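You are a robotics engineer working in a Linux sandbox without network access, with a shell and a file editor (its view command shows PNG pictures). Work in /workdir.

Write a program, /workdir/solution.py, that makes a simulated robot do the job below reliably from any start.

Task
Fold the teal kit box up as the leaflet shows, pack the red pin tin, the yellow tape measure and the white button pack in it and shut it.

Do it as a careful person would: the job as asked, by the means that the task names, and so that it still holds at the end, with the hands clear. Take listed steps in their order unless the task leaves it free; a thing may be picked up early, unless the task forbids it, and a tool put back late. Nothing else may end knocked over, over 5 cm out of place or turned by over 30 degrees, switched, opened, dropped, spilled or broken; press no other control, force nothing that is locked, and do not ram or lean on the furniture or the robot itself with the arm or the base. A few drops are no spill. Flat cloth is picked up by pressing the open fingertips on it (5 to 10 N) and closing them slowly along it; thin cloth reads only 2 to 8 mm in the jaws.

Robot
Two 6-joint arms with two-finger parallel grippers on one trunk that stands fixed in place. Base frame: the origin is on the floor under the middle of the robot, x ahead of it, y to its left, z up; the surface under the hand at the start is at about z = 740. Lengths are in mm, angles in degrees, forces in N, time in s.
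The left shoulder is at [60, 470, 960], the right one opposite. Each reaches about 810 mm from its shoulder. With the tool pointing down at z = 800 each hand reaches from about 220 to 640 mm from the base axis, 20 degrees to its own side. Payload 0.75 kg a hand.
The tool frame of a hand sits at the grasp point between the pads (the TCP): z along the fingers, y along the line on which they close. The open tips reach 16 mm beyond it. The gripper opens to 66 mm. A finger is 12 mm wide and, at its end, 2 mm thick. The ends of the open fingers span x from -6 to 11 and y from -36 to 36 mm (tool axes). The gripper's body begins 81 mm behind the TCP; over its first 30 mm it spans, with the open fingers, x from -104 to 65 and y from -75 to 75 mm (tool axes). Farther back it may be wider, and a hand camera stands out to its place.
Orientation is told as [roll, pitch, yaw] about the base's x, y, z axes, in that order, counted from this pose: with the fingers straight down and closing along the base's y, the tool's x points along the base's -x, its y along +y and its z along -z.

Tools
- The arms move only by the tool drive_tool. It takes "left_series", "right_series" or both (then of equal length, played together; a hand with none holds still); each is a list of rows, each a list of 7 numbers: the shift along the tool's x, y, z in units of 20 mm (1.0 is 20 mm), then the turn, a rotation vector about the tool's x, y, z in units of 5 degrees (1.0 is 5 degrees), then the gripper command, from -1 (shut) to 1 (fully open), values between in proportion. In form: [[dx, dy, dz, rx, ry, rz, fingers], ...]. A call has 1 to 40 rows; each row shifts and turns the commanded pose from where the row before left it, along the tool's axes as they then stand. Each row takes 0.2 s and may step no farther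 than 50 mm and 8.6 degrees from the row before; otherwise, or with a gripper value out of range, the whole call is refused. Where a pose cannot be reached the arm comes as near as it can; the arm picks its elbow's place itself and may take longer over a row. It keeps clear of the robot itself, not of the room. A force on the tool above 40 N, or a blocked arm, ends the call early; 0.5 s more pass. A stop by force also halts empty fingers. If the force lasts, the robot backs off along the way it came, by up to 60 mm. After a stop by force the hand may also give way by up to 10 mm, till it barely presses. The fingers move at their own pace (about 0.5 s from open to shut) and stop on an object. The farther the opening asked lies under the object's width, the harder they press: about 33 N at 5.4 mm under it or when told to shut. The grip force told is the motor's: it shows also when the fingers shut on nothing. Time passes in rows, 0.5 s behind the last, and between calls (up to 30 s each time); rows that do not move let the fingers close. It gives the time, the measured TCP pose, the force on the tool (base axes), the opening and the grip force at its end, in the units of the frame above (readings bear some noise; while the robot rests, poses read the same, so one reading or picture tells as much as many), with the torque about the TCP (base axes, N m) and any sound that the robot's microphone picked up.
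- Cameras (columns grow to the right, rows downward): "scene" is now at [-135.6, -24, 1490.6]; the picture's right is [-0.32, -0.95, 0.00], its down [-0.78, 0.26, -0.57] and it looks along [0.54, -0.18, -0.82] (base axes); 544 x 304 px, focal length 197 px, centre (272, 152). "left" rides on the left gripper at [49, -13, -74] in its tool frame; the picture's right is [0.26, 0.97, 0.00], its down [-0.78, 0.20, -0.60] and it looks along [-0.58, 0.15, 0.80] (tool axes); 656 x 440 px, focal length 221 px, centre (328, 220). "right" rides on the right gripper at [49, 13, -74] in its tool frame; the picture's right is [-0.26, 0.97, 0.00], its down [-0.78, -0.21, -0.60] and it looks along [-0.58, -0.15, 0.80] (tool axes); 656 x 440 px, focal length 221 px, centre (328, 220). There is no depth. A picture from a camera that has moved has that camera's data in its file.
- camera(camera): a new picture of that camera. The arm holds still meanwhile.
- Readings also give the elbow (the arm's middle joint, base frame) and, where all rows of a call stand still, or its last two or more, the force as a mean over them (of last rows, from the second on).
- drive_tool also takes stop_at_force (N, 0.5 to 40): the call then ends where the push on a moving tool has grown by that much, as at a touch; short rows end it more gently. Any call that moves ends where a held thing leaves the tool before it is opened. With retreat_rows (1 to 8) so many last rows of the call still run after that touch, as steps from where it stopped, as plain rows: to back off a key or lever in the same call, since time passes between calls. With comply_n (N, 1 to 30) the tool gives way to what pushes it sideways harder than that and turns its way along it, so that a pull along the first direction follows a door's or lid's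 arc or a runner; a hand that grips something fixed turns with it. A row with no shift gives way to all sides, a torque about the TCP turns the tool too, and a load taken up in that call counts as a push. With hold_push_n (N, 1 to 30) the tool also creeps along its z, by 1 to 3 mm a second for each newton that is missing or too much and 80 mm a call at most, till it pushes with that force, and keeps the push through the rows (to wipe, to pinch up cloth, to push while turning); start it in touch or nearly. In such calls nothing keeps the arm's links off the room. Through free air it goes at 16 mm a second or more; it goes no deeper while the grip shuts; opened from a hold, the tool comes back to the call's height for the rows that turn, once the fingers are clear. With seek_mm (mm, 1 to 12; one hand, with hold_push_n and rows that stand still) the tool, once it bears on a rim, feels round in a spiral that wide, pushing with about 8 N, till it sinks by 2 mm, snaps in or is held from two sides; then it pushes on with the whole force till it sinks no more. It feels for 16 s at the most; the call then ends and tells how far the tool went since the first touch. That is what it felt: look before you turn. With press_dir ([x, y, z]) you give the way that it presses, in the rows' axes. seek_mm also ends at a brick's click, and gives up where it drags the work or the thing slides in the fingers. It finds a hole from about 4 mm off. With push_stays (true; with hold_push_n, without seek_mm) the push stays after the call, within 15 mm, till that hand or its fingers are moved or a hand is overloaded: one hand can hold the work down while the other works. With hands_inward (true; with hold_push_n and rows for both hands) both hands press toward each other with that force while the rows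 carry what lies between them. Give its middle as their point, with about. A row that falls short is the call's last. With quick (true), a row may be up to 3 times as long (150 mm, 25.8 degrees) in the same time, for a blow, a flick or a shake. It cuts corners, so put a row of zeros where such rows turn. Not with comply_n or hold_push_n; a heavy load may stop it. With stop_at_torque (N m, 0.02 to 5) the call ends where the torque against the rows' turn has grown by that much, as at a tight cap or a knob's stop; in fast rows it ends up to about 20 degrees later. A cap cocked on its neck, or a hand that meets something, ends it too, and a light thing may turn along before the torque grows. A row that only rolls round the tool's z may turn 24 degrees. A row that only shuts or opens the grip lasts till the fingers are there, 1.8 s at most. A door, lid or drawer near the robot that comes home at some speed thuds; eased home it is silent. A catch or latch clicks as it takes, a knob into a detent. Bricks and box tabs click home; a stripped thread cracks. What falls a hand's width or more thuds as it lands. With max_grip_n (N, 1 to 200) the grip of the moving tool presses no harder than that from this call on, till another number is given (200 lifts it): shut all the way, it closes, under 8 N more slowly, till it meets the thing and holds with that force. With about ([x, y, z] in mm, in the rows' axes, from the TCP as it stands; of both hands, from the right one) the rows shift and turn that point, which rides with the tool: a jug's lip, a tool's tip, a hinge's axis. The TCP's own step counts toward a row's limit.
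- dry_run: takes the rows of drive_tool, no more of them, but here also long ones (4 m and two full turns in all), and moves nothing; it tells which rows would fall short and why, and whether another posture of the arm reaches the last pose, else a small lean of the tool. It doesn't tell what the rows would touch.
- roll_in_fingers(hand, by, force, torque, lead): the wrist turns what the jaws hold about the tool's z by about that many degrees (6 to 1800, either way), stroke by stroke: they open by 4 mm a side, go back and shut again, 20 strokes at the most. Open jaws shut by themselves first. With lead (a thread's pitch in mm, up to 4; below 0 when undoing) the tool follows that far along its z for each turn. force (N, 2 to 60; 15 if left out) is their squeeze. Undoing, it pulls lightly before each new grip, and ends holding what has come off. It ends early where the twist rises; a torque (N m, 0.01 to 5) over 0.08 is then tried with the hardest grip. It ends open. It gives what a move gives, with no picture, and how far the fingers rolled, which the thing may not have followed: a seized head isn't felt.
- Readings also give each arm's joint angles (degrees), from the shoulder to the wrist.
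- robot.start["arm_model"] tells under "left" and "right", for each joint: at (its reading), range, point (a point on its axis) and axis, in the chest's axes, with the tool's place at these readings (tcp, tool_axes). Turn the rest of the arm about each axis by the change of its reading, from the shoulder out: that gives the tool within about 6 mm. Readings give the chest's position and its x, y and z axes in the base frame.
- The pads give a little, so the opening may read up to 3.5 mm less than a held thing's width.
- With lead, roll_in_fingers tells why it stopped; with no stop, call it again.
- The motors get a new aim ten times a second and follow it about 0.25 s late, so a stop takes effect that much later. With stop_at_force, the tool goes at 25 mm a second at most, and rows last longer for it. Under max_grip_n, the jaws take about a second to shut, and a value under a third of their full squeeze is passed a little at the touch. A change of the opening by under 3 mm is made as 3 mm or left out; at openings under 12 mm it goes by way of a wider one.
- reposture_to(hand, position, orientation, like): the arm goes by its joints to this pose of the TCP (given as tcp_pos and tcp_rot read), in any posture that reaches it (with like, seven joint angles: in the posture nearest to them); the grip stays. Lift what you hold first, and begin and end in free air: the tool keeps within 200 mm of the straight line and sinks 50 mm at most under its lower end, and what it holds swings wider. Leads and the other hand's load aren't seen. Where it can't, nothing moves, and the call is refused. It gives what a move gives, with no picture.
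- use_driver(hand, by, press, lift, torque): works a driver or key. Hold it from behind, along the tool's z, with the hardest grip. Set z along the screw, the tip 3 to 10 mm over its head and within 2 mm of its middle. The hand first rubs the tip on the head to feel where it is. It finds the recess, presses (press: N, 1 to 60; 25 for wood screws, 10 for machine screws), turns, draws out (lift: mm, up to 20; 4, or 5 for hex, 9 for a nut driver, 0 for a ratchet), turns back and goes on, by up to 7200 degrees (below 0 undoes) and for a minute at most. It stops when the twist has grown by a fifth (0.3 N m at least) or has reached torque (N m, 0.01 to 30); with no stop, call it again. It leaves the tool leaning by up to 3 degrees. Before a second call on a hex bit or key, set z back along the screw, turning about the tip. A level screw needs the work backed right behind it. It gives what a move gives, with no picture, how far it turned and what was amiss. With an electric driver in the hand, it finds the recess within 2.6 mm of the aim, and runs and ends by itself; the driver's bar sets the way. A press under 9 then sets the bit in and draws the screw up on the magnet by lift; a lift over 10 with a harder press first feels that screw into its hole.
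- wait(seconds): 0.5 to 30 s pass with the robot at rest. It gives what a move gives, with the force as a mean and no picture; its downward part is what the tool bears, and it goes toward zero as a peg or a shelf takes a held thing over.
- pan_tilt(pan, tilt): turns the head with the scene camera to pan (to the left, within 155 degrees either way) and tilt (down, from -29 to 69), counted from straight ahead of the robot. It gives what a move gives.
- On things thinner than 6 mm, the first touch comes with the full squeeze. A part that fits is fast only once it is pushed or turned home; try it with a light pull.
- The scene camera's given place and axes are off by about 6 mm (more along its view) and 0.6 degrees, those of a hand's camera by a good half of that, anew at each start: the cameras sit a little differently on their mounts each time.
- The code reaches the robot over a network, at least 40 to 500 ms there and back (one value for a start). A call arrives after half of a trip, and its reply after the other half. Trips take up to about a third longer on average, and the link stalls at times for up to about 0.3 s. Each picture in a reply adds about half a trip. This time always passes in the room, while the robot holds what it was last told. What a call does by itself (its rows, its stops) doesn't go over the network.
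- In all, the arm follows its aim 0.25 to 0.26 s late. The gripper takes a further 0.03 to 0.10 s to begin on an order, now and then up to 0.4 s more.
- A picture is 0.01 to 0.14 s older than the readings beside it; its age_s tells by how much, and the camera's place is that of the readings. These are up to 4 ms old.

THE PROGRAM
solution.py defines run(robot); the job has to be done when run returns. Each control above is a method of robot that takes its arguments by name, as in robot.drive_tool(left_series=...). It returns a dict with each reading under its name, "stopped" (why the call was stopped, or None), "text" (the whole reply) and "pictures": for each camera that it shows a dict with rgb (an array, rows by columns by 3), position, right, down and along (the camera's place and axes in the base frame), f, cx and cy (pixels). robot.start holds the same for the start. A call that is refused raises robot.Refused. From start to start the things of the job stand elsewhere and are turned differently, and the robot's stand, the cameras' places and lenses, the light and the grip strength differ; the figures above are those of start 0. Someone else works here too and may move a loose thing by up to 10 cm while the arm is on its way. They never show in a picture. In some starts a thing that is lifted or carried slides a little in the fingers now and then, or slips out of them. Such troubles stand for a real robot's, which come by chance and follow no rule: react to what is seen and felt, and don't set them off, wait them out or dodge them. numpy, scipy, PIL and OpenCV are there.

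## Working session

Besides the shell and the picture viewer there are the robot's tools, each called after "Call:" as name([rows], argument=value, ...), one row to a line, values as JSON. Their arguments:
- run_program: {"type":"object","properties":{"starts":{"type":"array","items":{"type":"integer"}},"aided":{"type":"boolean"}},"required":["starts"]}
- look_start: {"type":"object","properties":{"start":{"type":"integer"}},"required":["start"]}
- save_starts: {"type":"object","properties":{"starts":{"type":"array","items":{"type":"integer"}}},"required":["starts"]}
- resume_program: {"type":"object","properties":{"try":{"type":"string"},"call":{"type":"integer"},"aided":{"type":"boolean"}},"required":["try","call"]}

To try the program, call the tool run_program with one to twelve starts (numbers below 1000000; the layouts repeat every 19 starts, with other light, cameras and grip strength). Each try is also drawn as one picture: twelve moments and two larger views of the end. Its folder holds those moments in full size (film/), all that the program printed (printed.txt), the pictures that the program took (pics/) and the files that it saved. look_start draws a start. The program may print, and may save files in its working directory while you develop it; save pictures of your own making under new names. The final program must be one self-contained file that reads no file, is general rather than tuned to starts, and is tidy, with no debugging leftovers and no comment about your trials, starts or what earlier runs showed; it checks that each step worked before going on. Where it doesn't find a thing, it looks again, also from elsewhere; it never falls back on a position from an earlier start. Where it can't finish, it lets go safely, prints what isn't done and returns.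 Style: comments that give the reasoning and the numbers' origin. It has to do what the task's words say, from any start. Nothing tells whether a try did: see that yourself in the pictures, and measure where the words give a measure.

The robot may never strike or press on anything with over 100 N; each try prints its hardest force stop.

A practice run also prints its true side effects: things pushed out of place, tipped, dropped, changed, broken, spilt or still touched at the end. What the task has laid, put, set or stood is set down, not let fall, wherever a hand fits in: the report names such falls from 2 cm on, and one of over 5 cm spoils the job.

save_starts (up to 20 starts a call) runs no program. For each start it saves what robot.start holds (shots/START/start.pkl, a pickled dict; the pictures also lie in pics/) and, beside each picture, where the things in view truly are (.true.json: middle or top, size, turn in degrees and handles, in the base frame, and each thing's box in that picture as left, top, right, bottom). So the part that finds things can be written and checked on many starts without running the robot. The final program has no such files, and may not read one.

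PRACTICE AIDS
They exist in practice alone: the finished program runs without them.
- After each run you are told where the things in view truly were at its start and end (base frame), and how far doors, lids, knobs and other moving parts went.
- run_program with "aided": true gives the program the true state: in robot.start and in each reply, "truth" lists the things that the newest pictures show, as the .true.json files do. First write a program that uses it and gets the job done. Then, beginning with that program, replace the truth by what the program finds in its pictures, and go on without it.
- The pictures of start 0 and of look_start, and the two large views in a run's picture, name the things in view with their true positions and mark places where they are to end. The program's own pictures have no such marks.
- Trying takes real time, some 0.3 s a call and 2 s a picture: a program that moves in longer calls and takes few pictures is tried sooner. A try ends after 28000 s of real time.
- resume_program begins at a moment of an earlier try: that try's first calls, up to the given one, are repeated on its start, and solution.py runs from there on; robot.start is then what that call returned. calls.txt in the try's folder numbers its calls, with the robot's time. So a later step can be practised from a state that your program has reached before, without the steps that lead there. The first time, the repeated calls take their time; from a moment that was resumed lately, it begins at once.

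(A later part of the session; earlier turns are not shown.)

```bash
cd /workdir/dev; cat src/f_stroke.py
```

```text
# ---------------------------------------------------------------------------------------------
# Folding a flap with one hand. One fingertip pins the card just inside the crease, the other takes
# the flap's edge, and the hand leans over about the first; so the blank is not pushed about.
# ---------------------------------------------------------------------------------------------
# A crease that was bent to an angle springs back to SET_SHARE of what lay beyond SET_FROM degrees.
SET_SHARE, SET_FROM = 0.6, 14.0
# A crease's spring (N mm for each degree and each mm of its length).
CREASE_STIFFNESS = 0.047
# At a greater lean the rail of the fingers would come down on the card.
MOST_LEAN = 50.0
# Under this angle a flap's rim sticks to the finger that presses on it (friction 0.7); above, it slides.
STICKING = 33.0
# A fingertip sinks into what it presses on by 1 mm for 17 N. With the outer tip so much lower than the inner
# one (mm), it bears two thirds of the load, and so reaches down to the very bottom of a flat flap's rim.
DIP = 3.5
# For each flap: where along its crease it may be taken, the heading of a hand that closes across it, and its span.
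GRIPS = {'far': ((0, 55, -55), -90, 51), 'near': ((0, 55, -55), -90, 51),
         'far wing': ((-205, -240), -90, 43), 'near wing': ((205, 240), -90, 43), 'tuck': ((0, 40, -40), 0, 44)}


def set_after(bend):
    return SET_SHARE * (bend - SET_FROM)


def crease_moment(name, now, bend):
    """What it takes (N mm) to bend a crease that rests at one angle to another."""
    panel = PANELS[name]
    return CREASE_STIFFNESS * np.ptp(panel.outline @ panel.axis[:2]) * max(bend - max(now, set_after(bend)), 0)


class Stroke:
    """One stroke on a flap, at a place along its crease."""

    def __init__(self, box, name, along):
        panel, (_, heading, self.span) = PANELS[name], GRIPS[name]
        self.name, self.set = name, max(box[name], 0.0)
        self.outward, self.axis = box.R @ panel.outward, box.R @ panel.axis
        self.crease = box.at(*(panel.crease + along * panel.axis)[:2], CARD)
        self.upright = aim(box['yaw'] + heading, 90)
        if self.set < STICKING:
            # The open jaws have to span the inner tip's inset and the flap, with some mm to spare.
            self.inset = 11
            self.opening = self.inset + self.span + 3.5
        else:
            # The outer tip has to come down beyond the flap's edge, which is less sure when it is raised.
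            beyond = self.span * cos(self.set) + 4 + 4 * sin(self.set)
            self.inset = min(FULL_OPENING - beyond, 42)
            self.opening = min(self.inset + beyond + 1, FULL_OPENING)
        self.lean = np.interp(self.inset, [26, 42], [MOST_LEAN, 42])
        self.hover = self.pose(-3, self.opening, 0).but(opening=FULL_OPENING).free(80)

    def pose(self, lean, opening, press, bend=0.0, drag=0.0, outer=0.0):
        """The inner tip is on the card, and the hand drags away from the flap with so many N. The outer tip
        bears a share of the press."""
        turn = rot(self.axis, lean)
        half = turn @ self.outward * opening / 2
        # As the flap leans over, the outer tip's push passes ever nearer to the inner tip.
        moment = crease_moment(self.name, self.set, bend) * np.clip(1 + self.inset * cos(bend) / 40, 0, 1)
        return Pose(self.crease - self.inset * self.outward + half, turn @ self.upright, opening,
                    -press * Z - drag * self.outward, np.cross(half, press * Z) * (1 - 2 * outer) + self.axis * moment)

    def opening_for(self, lean, bend):
        """The opening at which the outer finger holds the flap at an angle, by its face or else by its tip."""
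        crease = vec(self.inset * cos(lean) - CARD / 2 * sin(lean), -self.inset * sin(lean) - CARD / 2 * cos(lean))
        along = vec(cos(bend - lean), sin(bend - lean))
        root = crease + CARD / 2 * vec(along[1], -along[0])
        edge = root + self.span * along
        tip = root + along * min(self.span, -root[1] / max(along[1], 0.01))
        return max(edge[0] - 0.1 * edge[1], tip[0])

    def holding(self, lean, bend, press, drag=0.0, under=0.0, outer=0.0):
        """The jaws hold the flap at an angle, and are asked for so many mm less than that takes."""
        opening = self.opening_for(lean, bend)
        return self.pose(lean, opening, press, bend, drag, outer).but(opening=opening - under)

    def carried(self, lean):
        """The flap's angle at a lean, while its edge sticks to the finger where it was caught."""
        sine = (self.span * sin(self.set) + self.inset * sin(lean)) / self.span
        return max(self.set, lean + min(np.degrees(np.arcsin(min(sine, 1))), 60))


def strokes_on(name):
    """The step of folding a flap: the strokes that it takes from here on, at any place along the crease."""
    def step(box):
        points = raised(box, [part for part, panel in PANELS.items() if name in (part, panel.parent)])
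        for hand in HANDS if name in ('far', 'near') else ('left',):
            for along in GRIPS[name][0]:
                now, last = Stroke(box, name, along), Stroke(box.but({name: max(box[name], 70)}), name, along)
                poses = [now.hover, now.pose(-3, now.opening, 20, outer=0.5), now.holding(now.lean, now.carried(now.lean), 16),
                         last.holding(last.lean, 140, 14)]
                yield Way((hand, along), {hand: poses}, clearance(poses, points))
    return step


class Folder(Placer):
    def set_astride(self, hand, stroke):
        """Sets the fingertips down on both sides of a low flap. Gives the lean and the press, or None if it is stopped."""
        body, arm = self.body, self.arms[hand]
        lean, press = -np.degrees(DIP / stroke.opening), 13
        for again in (False, True, True):
            if not body.move(hand, stroke.pose(lean, stroke.opening, press, outer=0.67), step=4):
                return None
            lack = DIP - (arm.pose.finger(-stroke.outward) - arm.pose.finger(stroke.outward))[2]
            log('    astride', round(lean, 1), round(press, 1), 'lack', round(lack, 2))
            if again and abs(lack) < 0.4:
                break
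            # The force that is read includes the joints' friction, and must stay well under the robot's stop at 40 N.
            lean, press = lean - np.clip(1.3 * lack, -1.2, 1.2), np.clip(press + 29 - length(arm.force), 13, 20)
            if stroke.set > 5:
                break
        return lean, press

    def lean_over(self, hand, stroke, lean, press):
        """The inner tip pulls the rim against the outer finger, and the jaws squeeze it so hard that friction
        lifts it as the hand leans. Tells whether it came along."""
        squeeze, drag = VARIANT['G'], VARIANT['drag']
        catch = [stroke.holding(lean + more, stroke.set, press, drag, under, outer) for more, under, outer in
                 [(0, 3, 0.67)] * 3 + [(0.7, 3, 0.4), (1.5, 3, 0.15), (2.2, 12, 0), (2.6, 12, 0), (3, 12, 0)]]
        path = [stroke.holding(a, stroke.carried(a), press - a / 12, drag, 12) for a in stroke.lean * np.linspace(0.2, 1, 11) ** 2]
        done = self.body.play({hand: catch}, max_grip_n=squeeze) and self.body.play({hand: path}, max_grip_n=squeeze)
        return done and self.body.reply[hand + '_gripper_force'] > 2

    def lift(self, name, hand, along):
        """Raises a flap from the table. Each lean leaves it higher, so the next catches its rim further up on the finger."""
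        body, arm, stroke = self.body, self.arms[hand], Stroke(self.box, name, along)
        start = stroke.pose(-3, stroke.opening, 0)
        body.fly(hand, start.free(10 + stroke.span * sin(stroke.set)), within=1.5)
        body.move(hand, start, step=4)
        while stroke.set < STICKING:
            astride = self.set_astride(hand, stroke)
            if astride is None or not self.lean_over(hand, stroke, *astride):
                break
            # The jaws open only as the hand comes upright: before, that would drive the inner tip into the card.
            body.move(hand, stroke.holding(28, stroke.carried(28), 8, under=-3), stroke.pose(3, FULL_OPENING, 8), step=18)
            stroke.set = set_after(stroke.carried(stroke.lean))
        self.let_go(hand, 12)
        body.fly(hand, arm.goal.but(opening=FULL_OPENING).free(8), stroke.hover)
        self.box = self.box.but({name: stroke.set})
        self.observe(hand)

    def stroke(self, name, hand, along, bend, squeeze, press):
        """Takes a flap that stands steeply enough to slide on the finger, and bends it far over."""
        body, stroke = self.body, Stroke(self.box, name, along)
        lean, reached, start = stroke.lean, stroke.carried(stroke.lean), stroke.pose(-2, stroke.opening, 0)
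        body.fly(hand, start.free(stroke.span * sin(stroke.set) + 12), within=1.5)
        body.fly(hand, start.free(10), step=10, within=2.5)
        body.move(hand, start, stroke.pose(0, stroke.opening, 16), step=4)
        path = [stroke.holding(a, stroke.carried(a), 16 - a / 25) for a in np.linspace(0, lean, 11)]
        body.move(hand, *path, step=16, max_grip_n=18)
        folding = [stroke.holding(lean, a, np.interp(a, [125, 160], [14, press])) for a in np.arange(bend, min(reached, bend - 1), -6)[::-1]]
        body.play({hand: body.path(hand, folding, 10) + folding[-1:] * 3}, max_grip_n=squeeze)
        wide = np.minimum(stroke.opening_for(lean, reached) + vec(0, 6, 14), FULL_OPENING)
        body.move(hand, stroke.pose(lean, wide[0], 5), stroke.pose(lean - 22, wide[1], 6), stroke.pose(lean - 32, wide[2], 0),
                  stroke.pose(8, stroke.opening, 0).free(8), step=12)
        body.fly(hand, stroke.hover)
        self.box = self.box.but({name: max(stroke.set, min(set_after(bend), 85))})
        self.observe(hand)

    def lift_flap(self, name, later):
        for _ in range(8):
            if self.box[name] >= STICKING:
                return
            self.lift(name, *self.get_ready(strokes_on(name), later))
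        if self.box[name] < STICKING:
            raise Failed(f'the {name} flap does not come off the table')

    def fold(self, name, wanted, enough, bend, squeeze, press, later):
        """Strokes a flap till it rests at the wanted angle; a lesser one is enough once it gains no more."""
        gain = np.inf
        for _ in range(5):
            self.lift_flap(name, later)
            before = self.box[name]
            if before >= wanted or before >= enough and gain < 2.5:
                return
            self.stroke(name, *self.get_ready(strokes_on(name), later), bend, squeeze, press)
            gain = self.box[name] - before
        if self.box[name] < enough:
            raise Failed(f'the {name} flap does not stay folded')
```

```bash
cd /workdir/dev; cat src/g_tray.py
```

```text
# ---------------------------------------------------------------------------------------------
# The ears and the front wall: one hand holds the floor down while the other folds.
# ---------------------------------------------------------------------------------------------
EARS = ('far back ear', 'near back ear', 'far front ear', 'near front ear')
# An ear that was bent so far rests at about 77 degrees, and the wall pushes it the rest of the way.
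EAR_BEND = {'front': 155.0, 'back': 143.0}
# The slope of the hand that goes under the front flap; at a lesser one its rail would meet the things on the board.
WEDGE, FLATTEST = 48.0, 33.0


def holding(box, hand, v, elevation, push, spin=0):
    """A hand that comes along the blank from its own side and presses on the middle line of the floor."""
    return touching(box.at(0, v, CARD), aim(box['yaw'] - 90 * SIDE[hand], elevation, spin), box.R @ push)


def ear_bend(name):
    return EAR_BEND[name.split()[1]]


def ear_hands(name):
    """The hand that pushes an ear, and the one that holds the floor."""
    return HANDS if 'back' in name else HANDS[::-1]


def ear_poses(box, name, angles, elevation):
    """The open hand straddles an ear's end, and the tip of its outer finger takes the ear round. It pushes
    low down and far out: a push at the rim would fold the side, on which the ear hangs, instead."""
    panel, lever, poses = PANELS[name], 47.0, []
    s, t = np.sign(panel.outline[0])
    for angle in angles:
        bent = box.but({name: angle, panel.parent: np.interp(angle, [30, 90], [box[panel.parent], 87])})
        R = aim(box['yaw'] - 90 * t + s * t * np.interp(angle, [60, 135], [0, 35]), elevation)
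        finger, upper = R[:, 1] * np.sign(R[:, 1] @ box.R[:, 0] * s), R[:, 0] * np.sign(R[2, 0])
        tip = bent.at(s * np.interp(angle, [0, 60, 140], [107, 113, 102]), t * (EAR_CREASE + lever), 0, name) - 4.7 * upper
        opening = np.interp(angle, [15, 90], [40, 16])
        push = bent.inward(name) * crease_moment(name, box[name], angle) / lever - Z * np.interp(angle, [60, 100], [0, 2])
        poses.append(Pose(tip - finger * opening / 2, R, opening, push))
    return poses


def ear_step(name):
    def step(box):
        pusher, holder = ear_hands(name)
        # Planned for upright sides, also while they still lie flat.
        box = box.but({side: max(box[side], 80) for side in ('far', 'near')})
        points = raised(box, [name, PANELS[name].parent])
        for elevation in (55, 63):
            poses = ear_poses(box, name, (min(box[name], 60) - 15, 60, 100, ear_bend(name)), elevation)
            for steep in (50, 62):
                hold = holding(box, holder, 45 * SIDE[holder], steep, -17 * Z)
                yield Way((elevation, hold), {pusher: [poses[0].free(65), *poses], holder: [hold.free(70), hold]},
                          min(clearance(poses, points), clearance([hold], raised(box))) + 6)
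    return step


def front_angle(box):
    return box['front'] + box['top'] + box['inner']


def on_flap(box, elevation, finger, tip, opening, push):
    """The right hand comes along the blank and closes in its direction. The tip of its upper finger (1) or
    of its lower one (-1) is at a point."""
    R = aim(box['yaw'] + 90, elevation, -90)
    half = R[:, 1] * np.sign(R[:, 1] @ box.R[:, 1]) * finger * opening / 2
    return Pose(tip - half, R, opening, push, np.cross(half, push))


def bent_front(box, front, top, inner):
    return box.but(front=front, top=top, inner=inner)


def front_view(box):
    """Where the right hand waits and looks while it works on the front."""
    return Pose(box.at(0, -175, 125), aim(box['yaw'] + 90, 58, -90), FULL_OPENING)


def floor_hold(box):
    """The left hand holding the floor down. It leans toward the front, against the push that the other hand gives."""
    return holding(box, 'left', 40, 48, vec(0, -1.5, -18))


def with_ears(box):
    """The box as it will be once its sides and ears are folded."""
    return box.but({side: max(box[side], 80) for side in ('far', 'near')}).but({ear: max(box[ear], 70) for ear in EARS})


def wedge_pose(box):
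    """The lower fingertip of the right hand under the rim of the front flap."""
    rim = box.at(0, INNER_END, 0, 'inner')
    tip = rim + 11 * box.R[:, 1] + Z * (max(rim[2] - 16, TABLE + 2.5) - rim[2])
    return on_flap(box, WEDGE, -1, tip, 42, 0 * Z)


def raising_pose(box, front, force):
    """The lower fingertip pushing on the inner wall. Of the flap's three creases the first is farthest away, so that one gives."""
    bent = bent_front(box, front, 2.5 * force, 2 * force)
    return on_flap(box, WEDGE, -1, bent.at(0, INNER_END + 13, 0, 'inner'), 42, force * bent.inward('inner'))


def raise_step(box):
    box = with_ears(box)
    hold, wedge = floor_hold(box), wedge_pose(box)
    right = [front_view(box), wedge.shifted(-26 * Y), wedge, raising_pose(box, 80, 1.5)]
    for elevation in (80, 65):
        for side, s in (('far', 1), ('near', -1)):
            pinch = Pose(box.at(s * (HALF_WIDTH + 28), 0, CARD / 2, side), aim(box['yaw'] - 90, elevation), 28)
            yield Way(pinch, {'left': [pinch.free(70), pinch, hold], 'right': right},
                      min(clearance([pinch], raised(box, [side])), clearance([hold], raised(box))) + 6)


def creasing_poses(box):
    """The upper fingertip bears on the inside of the front wall, 10 mm from its top, and the lower finger levers the
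    rest of the flap over. That loads the top's first crease by a seventh more than its second, so that one gives.
    It has to be the first: a crease that has given stays the softer one, and a top that lags leaves the tabs too high."""
    poses = []
    for share in np.linspace(0, 1, 8):
        bent = box.but(front=box['front'] + (20 - box['front']) * share)
        force = np.interp(share, [0, 0.3, 0.45, 0.6], [0, 3.5, 6, 4.2])
        poses.append(on_flap(box, bent['front'] + 12 + 63 * share, 1, bent.at(0, TOP_CREASE + 10, CARD, 'front'), 16,
                             -force * bent.inward('front')))
    return poses


def around_flap(box, depth):
    """The open jaws on both sides of the inner wall, their tips so many mm beyond its rim."""
    R = aim(box['yaw'] + 90, max(front_angle(box), FLATTEST), -90)
    return Pose(box.at(0, INNER_END, CARD / 2, 'inner') + depth * R[:, 2], R, 34)


def crease_step(box):
    box = with_ears(box).but(front=box['front'] if box['front'] > 20 else 40)
    hold, poses = floor_hold(box), creasing_poses(box)
    yield Way((), {'left': [hold.free(70), hold], 'right': [front_view(box), around_flap(box, -15), poses[0], poses[-1]]},
              clearance([hold], raised(box)) + 6)


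def rolling_pose(box, front, top, inner, radius, push, opening=None):
    """The upper fingertip on the inner wall, so many mm from its crease, and the lower one on the front wall."""
    bent, V = bent_front(box, front, top, inner), box.R[:, 1]
    tip, wall = bent.at(0, INNER_CREASE - radius, 0, 'inner'), bent.inward('front')
    across = tip - bent.at(0, -HALF_DEPTH - 36, 0, 'front')
    elevation = np.clip(angle_of(across @ V, across[2]), FLATTEST, 90)
    opening = opening or across @ wall / ((sin(elevation) * V + cos(elevation) * Z) @ wall)
    return on_flap(box, elevation, 1, tip, np.clip(opening, 9, FULL_OPENING), box.R @ vec(0, *push))


def rolling_poses(box):
    """The jaws roll the top and the inner wall over the ears. The front wall has to stand first: an inner wall that
    came down on the ears before would drag them inward and then jam on them."""
    bend, lead = box['top'] + box['inner'], VARIANT['lead']
    rolling = [rolling_pose(box, front, top, inner, radius, (lead + along, -down)) for front, top, inner, radius, along, down in (
        (87, 66, 3, 29, -1, 1.5), (88, 80, 6, 30, 0, 2.5), (89, 92, 9, 30, 0, 4.5), (90, 95, 17, 30, 0, 8), (90, 93, 32, 29, 0, 4),
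        (90, 91, 50, 28, 0.5, 3), (90, 90, 70, 27, 0.5, 3), (90, 90, 86, 27, 0.5, 3)) if top + inner > bend + 5]
    if bend < 58:
        # A steep flap is pushed by the upper fingertip, and that stands the wall up too.
        standing = [rolling_pose(box, box['front'] + share * (86 - box['front']), box['top'] + share * 12, box['inner'], 28,
                                 (1.7 * share ** 0.5, 0), rolling[0].opening) for share in (0, 0.33, 0.67, 1)]
        standing[0] = standing[0].shifted(-8 * box.inward('inner'))
    else:
        # One that is bent further passes between the open jaws, while the lower fingertip stands the wall up.
        standing = [on_flap(box, FLATTEST + 5, -1, box.but(front=front).at(0, -HALF_DEPTH - 38, -gap, 'front'), FULL_OPENING, force * box.but(front=front).inward('front'))
                    for front, gap, force in ((box['front'], 5, 0), (68, 0, 1.8), (87, 0, 3.3))]
    return [standing[0].shifted(-35 * standing[0].R[:, 2]), *standing, *rolling]


def roll_step(box):
    box = with_ears(box)
    hold, poses = floor_hold(box), rolling_poses(box if box['top'] + box['inner'] > 15 else bent_front(box, 33, 33, 0))
    yield Way((), {'left': [hold.free(70), hold], 'right': [front_view(box), poses[0], poses[1], poses[-5], poses[-1]]},
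              clearance([hold], raised(box)) + 6)


def straighten_step(side):
    def step(box):
        box = with_ears(box)
        for hand in HANDS:
            stroke = Stroke(box, side, 0)
            poses = [stroke.hover, stroke.pose(8, stroke.opening, 10), stroke.holding(12, 95, 10)]
            yield Way(hand, {hand: poses}, clearance(poses, raised(box, [side])))
    return step


class Tray(Folder):
    def push_ear(self, name, elevation, hold):
        body, box, (pusher, holder) = self.body, self.box, ear_hands(name)
        poses = ear_poses(box, name, np.linspace(box[name] - 15, ear_bend(name), 25), elevation)
        self.press(holder, hold.placed(box.placing))
        body.fly(pusher, poses[0], step=12, within=2)
        body.follow(pusher, poses[1:], every=4, limit=(12, 10))
        # The way back stays low, so that the finger does not lift the ear and tip the side.
        low = self.arms[pusher].goal.p[2]
        back = [pose.free(low - pose.p[2]) for pose in ear_poses(box, name, np.linspace(ear_bend(name), 50, 6), elevation)]
        body.move(pusher, *back, back[-1].free(30), step=10)
        body.fly(pusher, back[-1].free(85))
        self.let_go(holder)
        self.box = box.but({name: set_after(ear_bend(name))})
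        self.observe(pusher, holder)

    def fold_ear(self, name, later):
        for _ in range(4):
            if self.box[name] > 60:
                return
            self.push_ear(name, *self.get_ready(ear_step(name), later))
        if self.box[name] < 50:
            raise Failed(f'the {name} does not stay folded')

    def straighten(self, side, hand):
        """Folding the ears pulls a side outward; a light push sets it upright again."""
        body, stroke = self.body, Stroke(self.box, side, 0)
        start = stroke.pose(8, stroke.opening, 0)
        body.fly(hand, start.free(60), within=2)
        body.fly(hand, start.free(10), step=12, within=3)
        body.move(hand, start, stroke.pose(12, stroke.opening, 10), step=4)
        body.play({hand: [stroke.holding(12, 94, 10, under=2)] * 6}, max_grip_n=6)
        body.move(hand, stroke.pose(12, stroke.opening, 8), start, start.free(10), step=5)
        body.fly(hand, stroke.hover)
        self.box = self.box.but({side: max(self.box[side], 87)})
        self.observe(hand)

    def raise_front(self, pinch):
        """The flat flap offers no hold. So the left hand tips the blank up by a side, and the right puts a finger under it."""
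        body, box, V = self.body, self.box, self.box.R[:, 1]
        wedge, pinch = wedge_pose(box), pinch.placed(box.placing)
        body.fly('right', wedge.shifted(-34 * V).free(30), wedge.shifted(-26 * V), within=2)
        if box.at(0, INNER_END, 0, 'inner')[2] < TABLE + 14:
            shut = pinch.but(opening=0)
            body.fly('left', pinch.free(32), pinch, step=12)
            body.play({'left': [shut] * 6}, max_grip_n=12)
            body.move('left', shut.free(42), step=10)
            body.fly('right', wedge, step=8, within=2.5)
            body.move('left', shut.free(3), pinch.free(3), pinch.free(4), pinch.free(50), step=8)
        else:
            body.fly('right', wedge, step=8)
        self.press('left', floor_hold(box))
        body.follow('right', [raising_pose(box, a, 1.6) for a in np.linspace(box['front'] + 6, 80, 9)], every=3, limit=(5, 6), step=8)
        self.box = box.but(front=set_after(80))
        back = [raising_pose(box, a, 0) for a in (65, 50, 34)]
        body.move('right', *back, back[-1].shifted(-30 * back[-1].R[:, 2]), step=12)

    def crease_top(self):
        body, box = self.body, self.box
        self.press('left', floor_hold(box))
        body.fly('right', around_flap(box, -15), within=2)
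        body.fly('right', around_flap(box, 62), step=12, within=2.5)
        body.follow('right', creasing_poses(box), every=2, limit=(8, 8), step=9)
        self.box = bent_front(box, 32, 33, box['inner'])
        body.move('right', around_flap(self.box, 56), around_flap(self.box, -15), step=12)

    def roll_front(self):
        body, arm, poses = self.body, self.arms['right'], rolling_poses(self.box)
        self.press('left', floor_hold(self.box))
        body.fly('right', poses[0].free(30), poses[0], poses[1], step=14, within=2)
        body.heard = ''
        if body.follow('right', poses[2:], limit=(6, 6), step=6, max_grip_n=20):
            body.look('left')
            pinch = poses[-1].but(opening=0)
            for down, squeeze in VARIANT['pinch']:
                if 'click' not in body.heard:
                    body.play({'right': body.path('right', [pinch.but(push=pinch.push * [1, 1, 0] - down * Z).shifted(arm.ahead)], 4)}, max_grip_n=squeeze)
                    body.play({'right': [arm.goal] * 3})
        loose = arm.pose.but(opening=24)
        body.move('right', loose, loose.but(opening=50), step=6)
        body.move('right', loose.but(opening=60).free(55), step=10)
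        self.box = bent_front(self.box, 90, 90, 90) if 'click' in body.heard else bent_front(self.box, 46, 46, 46)

    def lock_front(self):
        done, sides = [], [straighten_step(side) for side in ('far', 'near')]
        while front_angle(self.box) < 250:
            leaning = [side for side in ('far', 'near') if self.box[side] < VARIANT['upright'] and done.count(side) <= done.count('roll')]
            if self.box['front'] < 22 and self.box['top'] + self.box['inner'] < 15:
                stage = 'raise'
            elif self.box['top'] + self.box['inner'] < 15:
                stage = 'crease'
            else:
                stage = leaning[0] if leaning else 'roll'
            if done.count(stage) > VARIANT['tries']:
                raise Failed('the front wall does not lock')
            done.append(stage)
            if stage in leaning:
                self.straighten(stage, self.get_ready(straighten_step(stage), [roll_step, *sides]))
                continue
            if stage == 'raise':
                self.raise_front(self.get_ready(raise_step, [crease_step, roll_step, *sides]))
            elif stage == 'crease':
                self.get_ready(crease_step, [roll_step, *sides])
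                self.crease_top()
            else:
                self.get_ready(roll_step)
                self.roll_front()
            self.body.fly('right', front_view(self.box))
            self.let_go('left', 70)
            self.observe(*HANDS)
```

```bash
cd /workdir/dev; cat spy.py truth.py lg; cat src/j_job.py
```

```text
# ------------------------------- development only -------------------------------
import pickle, glob, time, sys, types, traceback
np.set_printoptions(suppress=True, precision=1, linewidth=200)
LOG = open('log.txt', 'w')
def log(*a): print(*a, file=LOG, flush=True)
SHORT = {'left side': 'near', 'right side': 'far', 'left front ear': 'near front ear', 'right front ear': 'far front ear', 'left back ear': 'near back ear',
         'right back ear': 'far back ear', 'front wall': 'front', 'wall top': 'top', 'inner wall': 'inner', 'back wall': 'back', 'lid': 'lid', 'left lid wing': 'near wing', 'right lid wing': 'far wing'}
ABBR = {'far': 'F', 'near': 'N', 'front': 'fr', 'top': 'to', 'inner': 'in', 'back': 'ba', 'lid': 'li', 'tuck': 'tu', 'far wing': 'Fw', 'near wing': 'Nw', 'far front ear': 'Ff', 'near front ear': 'Nf', 'far back ear': 'Fb', 'near back ear': 'Nb'}
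class Spy:
    def __init__(s, robot, n=0):
        s.robot = robot; s.start = robot.start; s.Refused = robot.Refused; s.n = n; s.truth = robot.start.get('truth'); s.last = robot.start; s.bad = 0; s.known = {}; s.things = {}; s.shown = {}; s.note()
    def __getattr__(s, name):
        def call(**kw):
            r = getattr(s.robot, name)(**kw); s.n += 1; s.truth = r.get('truth', s.truth); s.note()
            if 'left_tcp_pos' in r: s.last = r
            if r.get('t', 0) > VARIANT.get('limit', 1e9): raise RuntimeError('time cap')
            extra = [l for l in r['text'].split('\n') if not l.startswith(('t:', 'left_', 'right_', 'chest', 'left joints', 'right joints', 'head', 'taken', 'stops so far'))]
            if extra: log('   !', s.n, str(extra)[:220])
            return r
        return call
    def note(s):
        for t in s.truth or []:
            s.things[t['name']] = t
            if t['name'] == 'teal kit box': s.known.update(x=t['centre'][0], y=t['centre'][1], yaw=t['yaw'], z=t['centre'][2], tilt=t['tilt'])
            elif 'now' in t and t['name'].startswith('teal'): s.known[SHORT.get(t['name'][13:], 'tuck')] = t['now']
    def state(s): return {k: v for k, v in s.known.items() if k not in ('z', 'tilt')}
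    def brief(s, full=False):
        out = [f'{ABBR.get(k, k)}={v:g}' for k, v in s.known.items() if (abs(v) > .5 and (k != 'z' or v > 742) if full else abs(v - s.shown.get(k, 0)) >= 1)]
        s.shown.update({k: v for k, v in s.known.items() if full or abs(v - s.shown.get(k, 0)) >= 1}); return ' '.join(out)
JOB = None
def who():
    skip = ('play', 'spy_play', 'move', 'fly', 'follow', 'who', '<listcomp>', '<dictcomp>', 'spy_look', 'look')
    return next(f'{f.name}' for f in traceback.extract_stack()[::-1] if f.name not in skip)
_play = Body.play
def spy_play(self, paths, free=False, **options):
    done = _play(self, paths, free, **options); box = JOB.box if JOB else None; parts = []
    for h in paths:
        a = self.arms[h]; R = box.R if box else np.eye(3)
        parts.append(f"{h[0]} {np.round(box.local(a.pose.p) if box else a.pose.p).astype(int)} e{(a.pose.p - a.goal.p + a.ahead) @ R} F{np.round(a.force @ R).astype(int)} o{a.opening:.0f} g{self.reply[h + '_gripper_force']:.0f}")
    log(' ', self.robot.n, who(), *parts, '|', self.robot.brief()); return done
Body.play = spy_play
PICS = []
_look = Body.look
def spy_look(self, name):
    view = _look(self, name)
    PICS.append(dict(n=self.robot.n, name=name, q=view.q, opening=view.opening, truth=dict(self.robot.known), things=dict(self.robot.things), who=[f.name for f in traceback.extract_stack()[-5:-1]], prior=JOB.box.state if JOB and JOB.box else None,
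                     cal={h: a.cal.values for h, a in self.arms.items()}, arms={h: (a.q, a.opening) for h, a in self.arms.items()}, scene_error=self.scene_error, frame=getattr(JOB, 'frame', None)))
    pickle.dump(PICS, open('pics.pkl', 'wb')); return view
Body.look = spy_look
def timed(cls, name, show=lambda *a: ''):
    f = getattr(cls, name)
    def g(self, *a, **k):
        t = time.process_time(); log(f'>{name}', *[x for x in a if isinstance(x, (str, int, float, np.ndarray))]); r = f(self, *a, **k)
        if show(r) != '': log(f'<{name}', show(r), f'cpu {time.process_time() - t:.1f}')
        return r
    setattr(cls, name, g)
timed(Placer, 'best_placing', lambda r: str(r)); timed(Folder, 'stroke'); timed(Folder, 'lift'); timed(Tray, 'push_ear'); timed(Tray, 'roll_front'); timed(Tray, 'crease_top'); timed(Tray, 'straighten'); timed(Tray, 'raise_front'); timed(Lid, 'raise_back'); timed(Lid, 'push_shut'); timed(Packer, 'pack')
_choose = Placer.choose
def spy_choose(self, step):
    r = _choose(self, step); log('  margin', step.__qualname__.split('.')[0], round(r[0], 1)); return r
Placer.choose = spy_choose
def _mod():
    m = types.ModuleType('solmod'); sys.modules['solmod'] = m
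    for k, v in list(globals().items()):
        if isinstance(v, type) and v.__module__ in (__name__, 'solmod', 'builtins') and k[0].isupper(): v.__module__ = 'solmod'; setattr(m, k, v)
def save(job, name):
    _mod(); body = job.body; r, rep = body.robot, body.reply; body.robot = None; body.reply = {k: v for k, v in rep.items() if k != 'pictures'}
    pickle.dump((r.n, r.known, r.things, job), open(f'ck_{name}.pkl', 'wb')); body.robot = r; body.reply = rep; log('CHECKPOINT', name, 'call', r.n, 't', rep['t'], r.brief(True))
def job_from(robot, run, name):
    global JOB
    _mod(); n, known, things, JOB = pickle.load(open(glob.glob(f'/workdir/runs/{run}*/ck_{name}.pkl')[0], 'rb'))
    JOB.body.robot = Spy(robot, n); JOB.body.robot.known = {**known, **JOB.body.robot.known}; JOB.body.robot.things = {**things, **JOB.body.robot.things}; return JOB
def to_seen(job, p, yaw):
    """true frame -> the frame of the calibration"""
    true, seen = job.frame; d = seen[2] - true[2]
    return (rot(Z, d) @ (vec(p[0], p[1], 0) - true * [1, 1, 0]) + seen * [1, 1, 0])[:2], yaw + d
def true_observe(self, *hands):
    r = self.body.robot
    for h in hands: self.body.look(h)
    if len(hands) != 1: self.body.look('scene')
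    st = r.state(); p, yaw = to_seen(self, (st['x'], st['y']), st['yaw'])
    self.box = self.box.but(st).placed((*p, yaw)); log('   ->', r.n, r.brief(True))
    if 'box leaflet' in r.things:
        t = r.things['box leaflet']; p, yaw = to_seen(self, vec(*t['centre']) - rot(Z, t['yaw'] + 90) @ X * 96, t['yaw'] + 90); self.leaflet = Leaflet(p, yaw)
    elif self.leaflet is None: self.leaflet = Leaflet((max(self.box['x'] + 151, 474), 140), 0)
    if 'notions board' not in r.things and self.board is None: self.board = Board((450, -240), 0)
    if 'notions board' in r.things:
        t = r.things['notions board']; self.board = Board(*to_seen(self, t['centre'], t['yaw']))
Room.observe = true_observe
def true_things(self):
    self.body.look('right'); self.things = {}
    for name in SIZES:
        if name not in self.body.robot.things: self.body.look('scene')
        t = self.body.robot.things[name]; p, yaw = to_seen(self, t['centre'], t['yaw']); self.things[name] = Thing(name, (*p, t['foot_top_z'][0]), yaw)
        log('   thing', name, t['centre'], t['yaw'], t['tilt'])
Room.find_things = true_things
def begin(robot):
    global JOB
    JOB = job = Job(Body(Spy(robot))); misses = job.survey(); st = job.body.robot.state()
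    job.frame = (vec(st['x'], st['y'], st['yaw']), job.box.placing)
    log('SURVEY', *job.frame, [(len(r), np.median(abs(r)).round(2).item()) for r in misses]); [log(a.cal.values) for a in job.arms.values()]
    job.observe(); return job
def layout_of(robot):
    t = next(t for t in robot.start['truth'] if t['name'] == 'teal kit box')
    return int(np.argmin(length(np.load('/workdir/dev/trueposes.npy')[:, :3] - [*t['centre'][:2], t['yaw']])))
def stages(job, first='fold_sides', last=None):
    names = ['fold_sides', 'fold_ears', 'lock_front', 'fold_flaps', 'stand_back', 'pack_all', 'shut']
    try:
        for name in names[names.index(first):names.index(last) + 1 if last else None]:
            getattr(job, name)(); save(job, name)
        print('done')
    except Exception as e:
        log(traceback.format_exc()); print('failed in', name, repr(e))
    print(job.body.robot.brief(True))
#!/bin/bash
d=$(ls -d /workdir/runs/${1:-}* | tail -1); echo $d; sed 's/  */ /g; s/\[ /[/g; s/ \]/]/g' $d/log.txt | cut -c1-${2:-260}; tail -c 1500 $d/printed.txt


# ---------------------------------------------------------------------------------------------
# The job.
# ---------------------------------------------------------------------------------------------
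class Job(Packer):
    def survey(self):
        body = self.body
        views = [View(name, picture) for name, picture in body.robot.start['pictures'].items()]
        maps = sum(card_map(view, view.given) * (1 if view.name == 'scene' else 0.3) for view in views)
        _, box = search_blank(maps, np.arange(-60, 61, 3))
        body.fly('right', self.PARK['right'])
        views = []
        for hand, s in SIDE.items():
            x, y = box['x'], box['y'] + (60 if hand == 'left' else -30)
            for dx, dy, z, R in ((-20, 90, 900, aim(-90 * s, 90, 15 * s)), (-20, 20, 850, aim(-80 * s, 60, 90 * s)),
                                 (-40, 20, 870, aim(0, 105)), (10, 20, 850, aim(-60 * s, 55, -100 * s)),
                                 (-10, 60, 850, aim(-90 * s, 80))):
                pose = Pose((max(x + dx, 290), y + dy * s, z), R, FULL_OPENING)
                while inside_range(self.arms[hand].joints(pose)) < 6 and abs(pose.p[1]) < 400:
                    pose = pose.shifted(vec(-5, 20 * s, 0))
                body.fly(hand, *self.arms[hand].swing(self.arms[hand].goal, pose)[1:], step=32)
                views.append(body.look(hand))
            body.fly(hand, *self.arms[hand].swing(self.arms[hand].goal, self.PARK[hand])[1:], step=32)
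        views.append(body.look('scene'))
        cals, body.scene_error, self.box, misses = calibrate(views, box)
        for hand, arm in self.arms.items():
            arm.cal = cals[hand]
            arm.goal = arm.pose
        return misses

    def fold_sides(self):
        self.fold('far', 87, 76, *VARIANT['side'], [strokes_on('near')])
        self.fold('near', 87, 76, *VARIANT['side'], [ear_step(EARS[0])])

    def fold_ears(self):
        for i, name in enumerate(EARS):
            self.fold_ear(name, [*map(ear_step, EARS[i + 1:]), raise_step, roll_step])

    def fold_flaps(self):
        later = [strokes_on('near wing'), strokes_on('tuck')]
        self.fold('far wing', 89, 86, 165, 24, 14, later)
        self.fold('near wing', 89, 86, 165, 24, 14, later[1:])
        self.fold('tuck', *VARIANT['tuck'], 24, 14, [])

    def stand_back(self):
        self.find_things()
        steps = [back_step, *map(self.pack_step, SIZES), shut_step]
        if min(self.choose(step)[0] for step in steps) < 3:
            self.slide(self.best_placing(steps[0], steps[1:]))
        self.fold_back(steps[1:])

    def pack_all(self):
        self.park('left')
        for name in SIZES:
            self.pack(name, [])
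```

```bash
cd /workdir/dev; ls ../runs | tail -12; ./lg 044_start135 200 | head -120
```

```text
043_start116
043_start117
043_start119
043_start125
043_start126
043_start130
044_start135
044_start138
044_start144
044_start145
044_start149
045_start130
/workdir/runs/044_start135
 1 survey r [329 -330 979] e[-0.9 0.4 -0.8] F[4 3 1] o66 g0 | x=453 y=83 yaw=5 z=741
 2 survey l [431 247 898] e[-0.7 1.4 -2.3] F[7 -4 -1] o66 g0 | 
 4 survey l [431 174 850] e[-1.5 -2.3 -0.1] F[1 -1 3] o66 g0 | 
 6 survey l [412 175 873] e[0.4 -0.7 3.] F[-6 4 0] o66 g0 | 
 8 survey l [461 175 848] e[-0.9 -1.5 -1.8] F[6 -3 -2] o66 g0 | 
 10 survey l [443 217 849] e[1. 0.8 -0.9] F[-6 4 1] o66 g0 | 
 12 survey l [327 525 1000] e[-3.3 4.6 -0.2] F[6 2 1] o66 g0 | 
 13 survey r [428 -41 894] e[0.9 3.2 -5.7] F[-8 -11 -1] o66 g0 | 
 15 survey r [431 40 839] e[-1.1 -6.2 -11.4] F[8 10 -2] o66 g0 | 
 17 survey r [392 -32 879] e[0.3 1.9 8.9] F[-9 -12 -2] o66 g0 | 
 19 survey r [462 40 840] e[-0.3 -6.4 -9.7] F[8 9 -2] o66 g0 | 
 21 survey r [441 5 858] e[-0.8 -0.5 8.1] F[-10 -12 0] o66 g0 | 
 23 survey r [329 -329 983] e[-1.3 0.9 3.3] F[4 3 1] o66 g0 | 
SURVEY [453. 83. 5.] [452.5 85.6 4.8] [(222, 0.16), (175, 0.29), (196, 0.13), (162, 0.11), (191, 0.2), (246, 0.1), (181, 0.15), (186, 0.1), (190, 0.22), (222, 0.18), (341, 0.12)]
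[0.2 0.1 0.4 -2. -0.8 -1.7 -1.6 -0.4 3. 4.4 1. -3.4 0.2 -0.2 -0.]
[-0.8 0.2 -0.3 1.6 2. -3.9 4.1 3.2 0.4 2.4 -4. 0.4 0.3 -0.1 -0.2]
 -> 25 x=453 y=83 yaw=5
 margin strokes_on -25.0
 margin strokes_on 12.0
 margin strokes_on 12.0
 26 go r [-157 -404 240] e[0.6 0.3 0.3] F[4 1 1] o66 g0 | 
 27 go l [100 197 81] e[-2.4 -7.9 -0.] F[-9 5 1] o66 g0 | 
 -> 28 x=453 y=83 yaw=5
 margin strokes_on 12.0
>lift far wing left -205
 29 lift l [104 202 12] e[1.3 -3. 0.2] F[-1 0 2] o57 g0 | 
 30 lift l [102 203 9] e[-0.6 -2.3 -1.9] F[6 -3 -4] o57 g0 | 
 31 lift l [100 202 9] e[-2. -3.4 -2.1] F[9 -4 -4] o57 g0 | 
 32 lift l [101 204 9] e[-1. -1.1 -1.9] F[5 -3 -3] o57 g0 | 
 33 lift l [101 204 10] e[-1. -1. -1.7] F[9 -4 -4] o57 g0 | 
 34 lift l [101 204 1] e[-1.6 -0.8 -0.1] F[-6 3 6] o57 g0 | 
 35 set_astride l [101 204 1] e[-1.1 -0.8 0.] F[-6 2 19] o56 g0 | z=742
 astride -3.5 13 lack -0.02
 36 set_astride l [101 204 1] e[-0.7 -0.7 -0.3] F[-2 -1 27] o56 g0 | 
 astride -3.5 20.0 lack 0.2
 37 lean_over l [99 205 2] e[-1.4 -0.4 -0.2] F[9 -2 16] o52 g6 | Fw=3.5
 38 lean_over l [83 203 18] e[-6.6 -2.1 -4.] F[7 -4 18] o35 g0 | yaw=6 Fw=5
 39 let_go l [81 201 32] e[-1.5 -2.3 2.1] F[4 -3 -6] o38 g0 | x=451 y=80 z=744 tilt=1 ba=2 li=1.9
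 40 lift l [102 208 80] e[-0.4 3.5 -1.7] F[-9 4 1] o66 g0 | x=434 yaw=4 z=742 tilt=0 ba=-0.2 li=0.2
 -> 41 x=434 y=80 yaw=4 Fw=5 Ff=0.6
 margin strokes_on 12.0
 margin strokes_on 12.0
 42 go l [1 288 85] e[1.3 -1.8 3.4] F[5 -2 -2] o66 g0 | 
 -> 43 x=434 y=80 yaw=4 Fw=5 Ff=0.6
 margin strokes_on 12.0
>lift tuck left 0
 44 lift l [-1 289 11] e[-0.8 -0.6 -0.1] F[1 0 3] o60 g0 | 
 45 lift l [1 287 2] e[1.2 -2.1 1.1] F[-4 1 3] o60 g0 | 
 46 set_astride l [1 287 2] e[1.1 -2.1 1.] F[4 -1 6] o60 g0 | 
 astride -3.4 13 lack -0.15
 47 set_astride l [1 288 2] e[1.2 -1.7 0.3] F[2 -1 22] o60 g0 | 
 astride -3.2 20.0 lack -0.02
 48 lean_over l [2 287 3] e[1.6 -0.7 -0.2] F[-2 8 21] o52 g6 | x=435 y=79 yaw=5 tu=1.8
 49 lean_over l [1 271 22] e[0.5 -5.5 0.] F[2 7 19] o46 g4 | x=441 y=75 yaw=6 tu=60.6
 50 lift l [-1 290 5] e[-1. -3.4 0.4] F[4 -4 1] o64 g0 | x=435 y=74 yaw=5 tu=27.5
 51 set_astride l [-2 288 2] e[-2.3 -1.2 0.6] F[2 -2 10] o58 g0 | y=75
 astride -3.4 13 lack 0.05
 52 lean_over l [0 278 2] e[-0.2 -6.7 -0.2] F[-4 5 21] o41 g6 | x=433 y=70
 53 lean_over l [0 268 18] e[-0.2 -4.9 0.4] F[2 8 22] o34 g3 | x=434 tu=84.6
 54 lift l [-2 290 5] e[-1.8 -3.7 0.3] F[4 -4 1] o66 g1 | x=432 y=69 tu=41
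 55 let_go l [-3 291 18] e[-1.1 1. 1.1] F[2 0 -4] o66 g0 | 
 56 lift l [-2 289 84] e[-2. -0.1 2.4] F[0 -1 -4] o66 g0 | 
 -> 57 x=432 y=69 yaw=5 Fw=5 tu=41 Ff=0.6
 margin strokes_on 12.0
 margin strokes_on 12.0
 58 go l [-98 204 83] e[4.4 -0.6 1.6] F[4 -4 -3] o66 g0 | 
 -> 59 x=432 y=69 yaw=5 Nf=0.6 Fw=5 tu=41 Ff=0.6
 margin strokes_on 12.0
>lift near wing left 205
 60 lift l [-103 204 10] e[-0.4 -0.7 -1.5] F[2 0 2] o57 g0 | 
 61 lift l [-103 207 12] e[-0.3 2.1 0.7] F[2 -2 -5] o57 g0 | 
 62 lift l [-101 206 12] e[0.8 0.5 1.] F[3 -1 0] o57 g0 | 
 63 lift l [-102 205 3] e[-0.2 -0.1 1.2] F[-4 3 12] o57 g0 | 
 64 set_astride l [-102 205 3] e[-0.1 -0.2 1.6] F[0 0 26] o57 g1 | 
 astride -3.5 13 lack 0.14
 65 set_astride l [-103 205 3] e[-0.3 -0.2 1.7] F[0 2 29] o57 g0 | 
 astride -3.7 15.6 lack 0.06
 66 lean_over l [-103 205 3] e[-2.2 -0.2 0.7] F[-10 5 26] o50 g7 | Nw=3
 67 lean_over l [-93 206 22] e[-3.9 0.8 0.4] F[-11 3 19] o43 g5 | Nw=60.2
 68 lift l [-109 205 6] e[-3. 0.2 1.3] F[0 -1 7] o65 g0 | x=439 yaw=4 Nw=25.1
 69 set_astride l [-105 205 3] e[-2.4 -0.2 1.6] F[0 -1 15] o59 g1 | 
 astride -3.5 13 lack 0.22
 ! 70 ['stopped in row 3 (left hand): the force on the tool passed its limit at 42 N (the readings are from after the stop); the commanded pose is now the measured one']
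 70 lean_over l [-107 204 3] e[0. 0. 0.] F[-1 1 5] o53 g2 | x=437 yaw=5
 71 let_go l [-106 206 14] e[0.7 2. -1.1] F[-1 0 -4] o53 g0 | 
 72 lift l [-100 206 80] e[2.1 1.3 -1.] F[0 0 -4] o66 g0 | 
 -> 73 x=437 y=69 yaw=5 Nf=0.6 Nw=25 Fw=5 tu=40.9 Ff=0.6
 margin strokes_on 0.5
 margin strokes_on 0.5
 74 go l [-108 58 80] e[3. 3.2 -1.2] F[-3 6 0] o66 g0 | 
 -> 75 x=437 y=69 yaw=5 Nf=0.6 Nw=25 Fw=5 tu=40.9 Ff=0.6
 margin strokes_on 0.5
>lift near left 55
 76 lift l [-109 58 9] e[1.8 2.9 -2.2] F[0 -1 2] o66 g0 | 
 77 lift l [-107 55 12] e[3.5 -0. 1.] F[-1 3 -2] o66 g0 | 
 78 lift l [-109 56 11] e[1.7 1.3 -0.3] F[4 -5 -2] o66 g0 | 
 79 lift l [-110 56 11] e[1. 1.2 -0.3] F[4 -5 -3] o66 g0 | 
 80 lift l [-112 57 10] e[-1.6 1.6 -0.9] F[1 -1 -3] o66 g0 | 
 81 lift l [-111 55 4] e[-0.2 0.2 2.6] F[-3 8 9] o66 g1 | 
 82 set_astride l [-111 55 4] e[-0.3 0.2 2.6] F[-1 5 21] o66 g0 | 
 astride -3.1 13 lack -0.1
 83 set_astride l [-111 55 3] e[-0.3 0.2 2.2] F[-1 3 29] o66 g0 | 
 astride -2.9 20.0 lack 0.24
 84 lean_over l [-111 55 4] e[-1.7 -0.3 1.1] F[-9 5 26] o55 g6 | x=438 z=741 N=1.8
 85 lean_over l [-97 56 21] e[-0.5 0.8 -3.9] F[-7 -2 20] o43 g0 | N=12.8
 86 let_go l [-99 56 28] e[-2.4 0.5 -5.1] F[8 -7 -5] o46 g1 | x=437 z=753 tilt=5 ba=-1.2
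 87 lift l [-114 56 78] e[-2.8 0.7 -3.5] F[4 -7 -3] o66 g0 | x=394 yaw=10 z=894 tilt=65
 -> 88 x=393 y=69 yaw=10 z=894 tilt=65 N=12.8 Nf=0.6 ba=-2 fr=0.7 Nw=25 li=-0.9 Fw=5 tu=40.9 Ff=0.6
 margin strokes_on 12.0
 margin strokes_on 12.0
 89 go l [108 55 84] e[-2.2 0. 2.5] F[-8 9 0] o66 g0 | x=572 y=103 yaw=16 z=896 tilt=62
 -> 90 x=572 y=103 yaw=16 z=896 tilt=62 N=12.8 Nf=0.6 ba=-2 fr=0.7 Nw=25 li=-0.9 Fw=5 tu=40.9 Ff=0.6
 margin strokes_on -25.0
>best_placing
<best_placing [462. 140. 10.] cpu 1.2
 91 go l [0 196 70] e[-1.2 0.5 -3.4] F[7 -5 -3] o36 g1 | x=595 y=291 yaw=51 z=890 tilt=58
 92 go r [-47 -160 70] e[-2.7 -1.3 -5.6] F[-11 -3 1] o0 g16 | x=587 y=285 yaw=46 z=883 tilt=50
 -> 95 x=587 y=285 yaw=46 z=884 tilt=50 N=12.8 Nf=0.6 ba=-2.2 fr=0.7 Nw=25 li=-1.2 Fw=5 tu=40.9 Ff=0.6
 margin strokes_on 9.9
```

```bash
cd /workdir/dev; grep -l hold_push -r . --include=*.py; grep -l hold_push ../runs/*/calls.txt | head
```

```text
./old/t4.py
```

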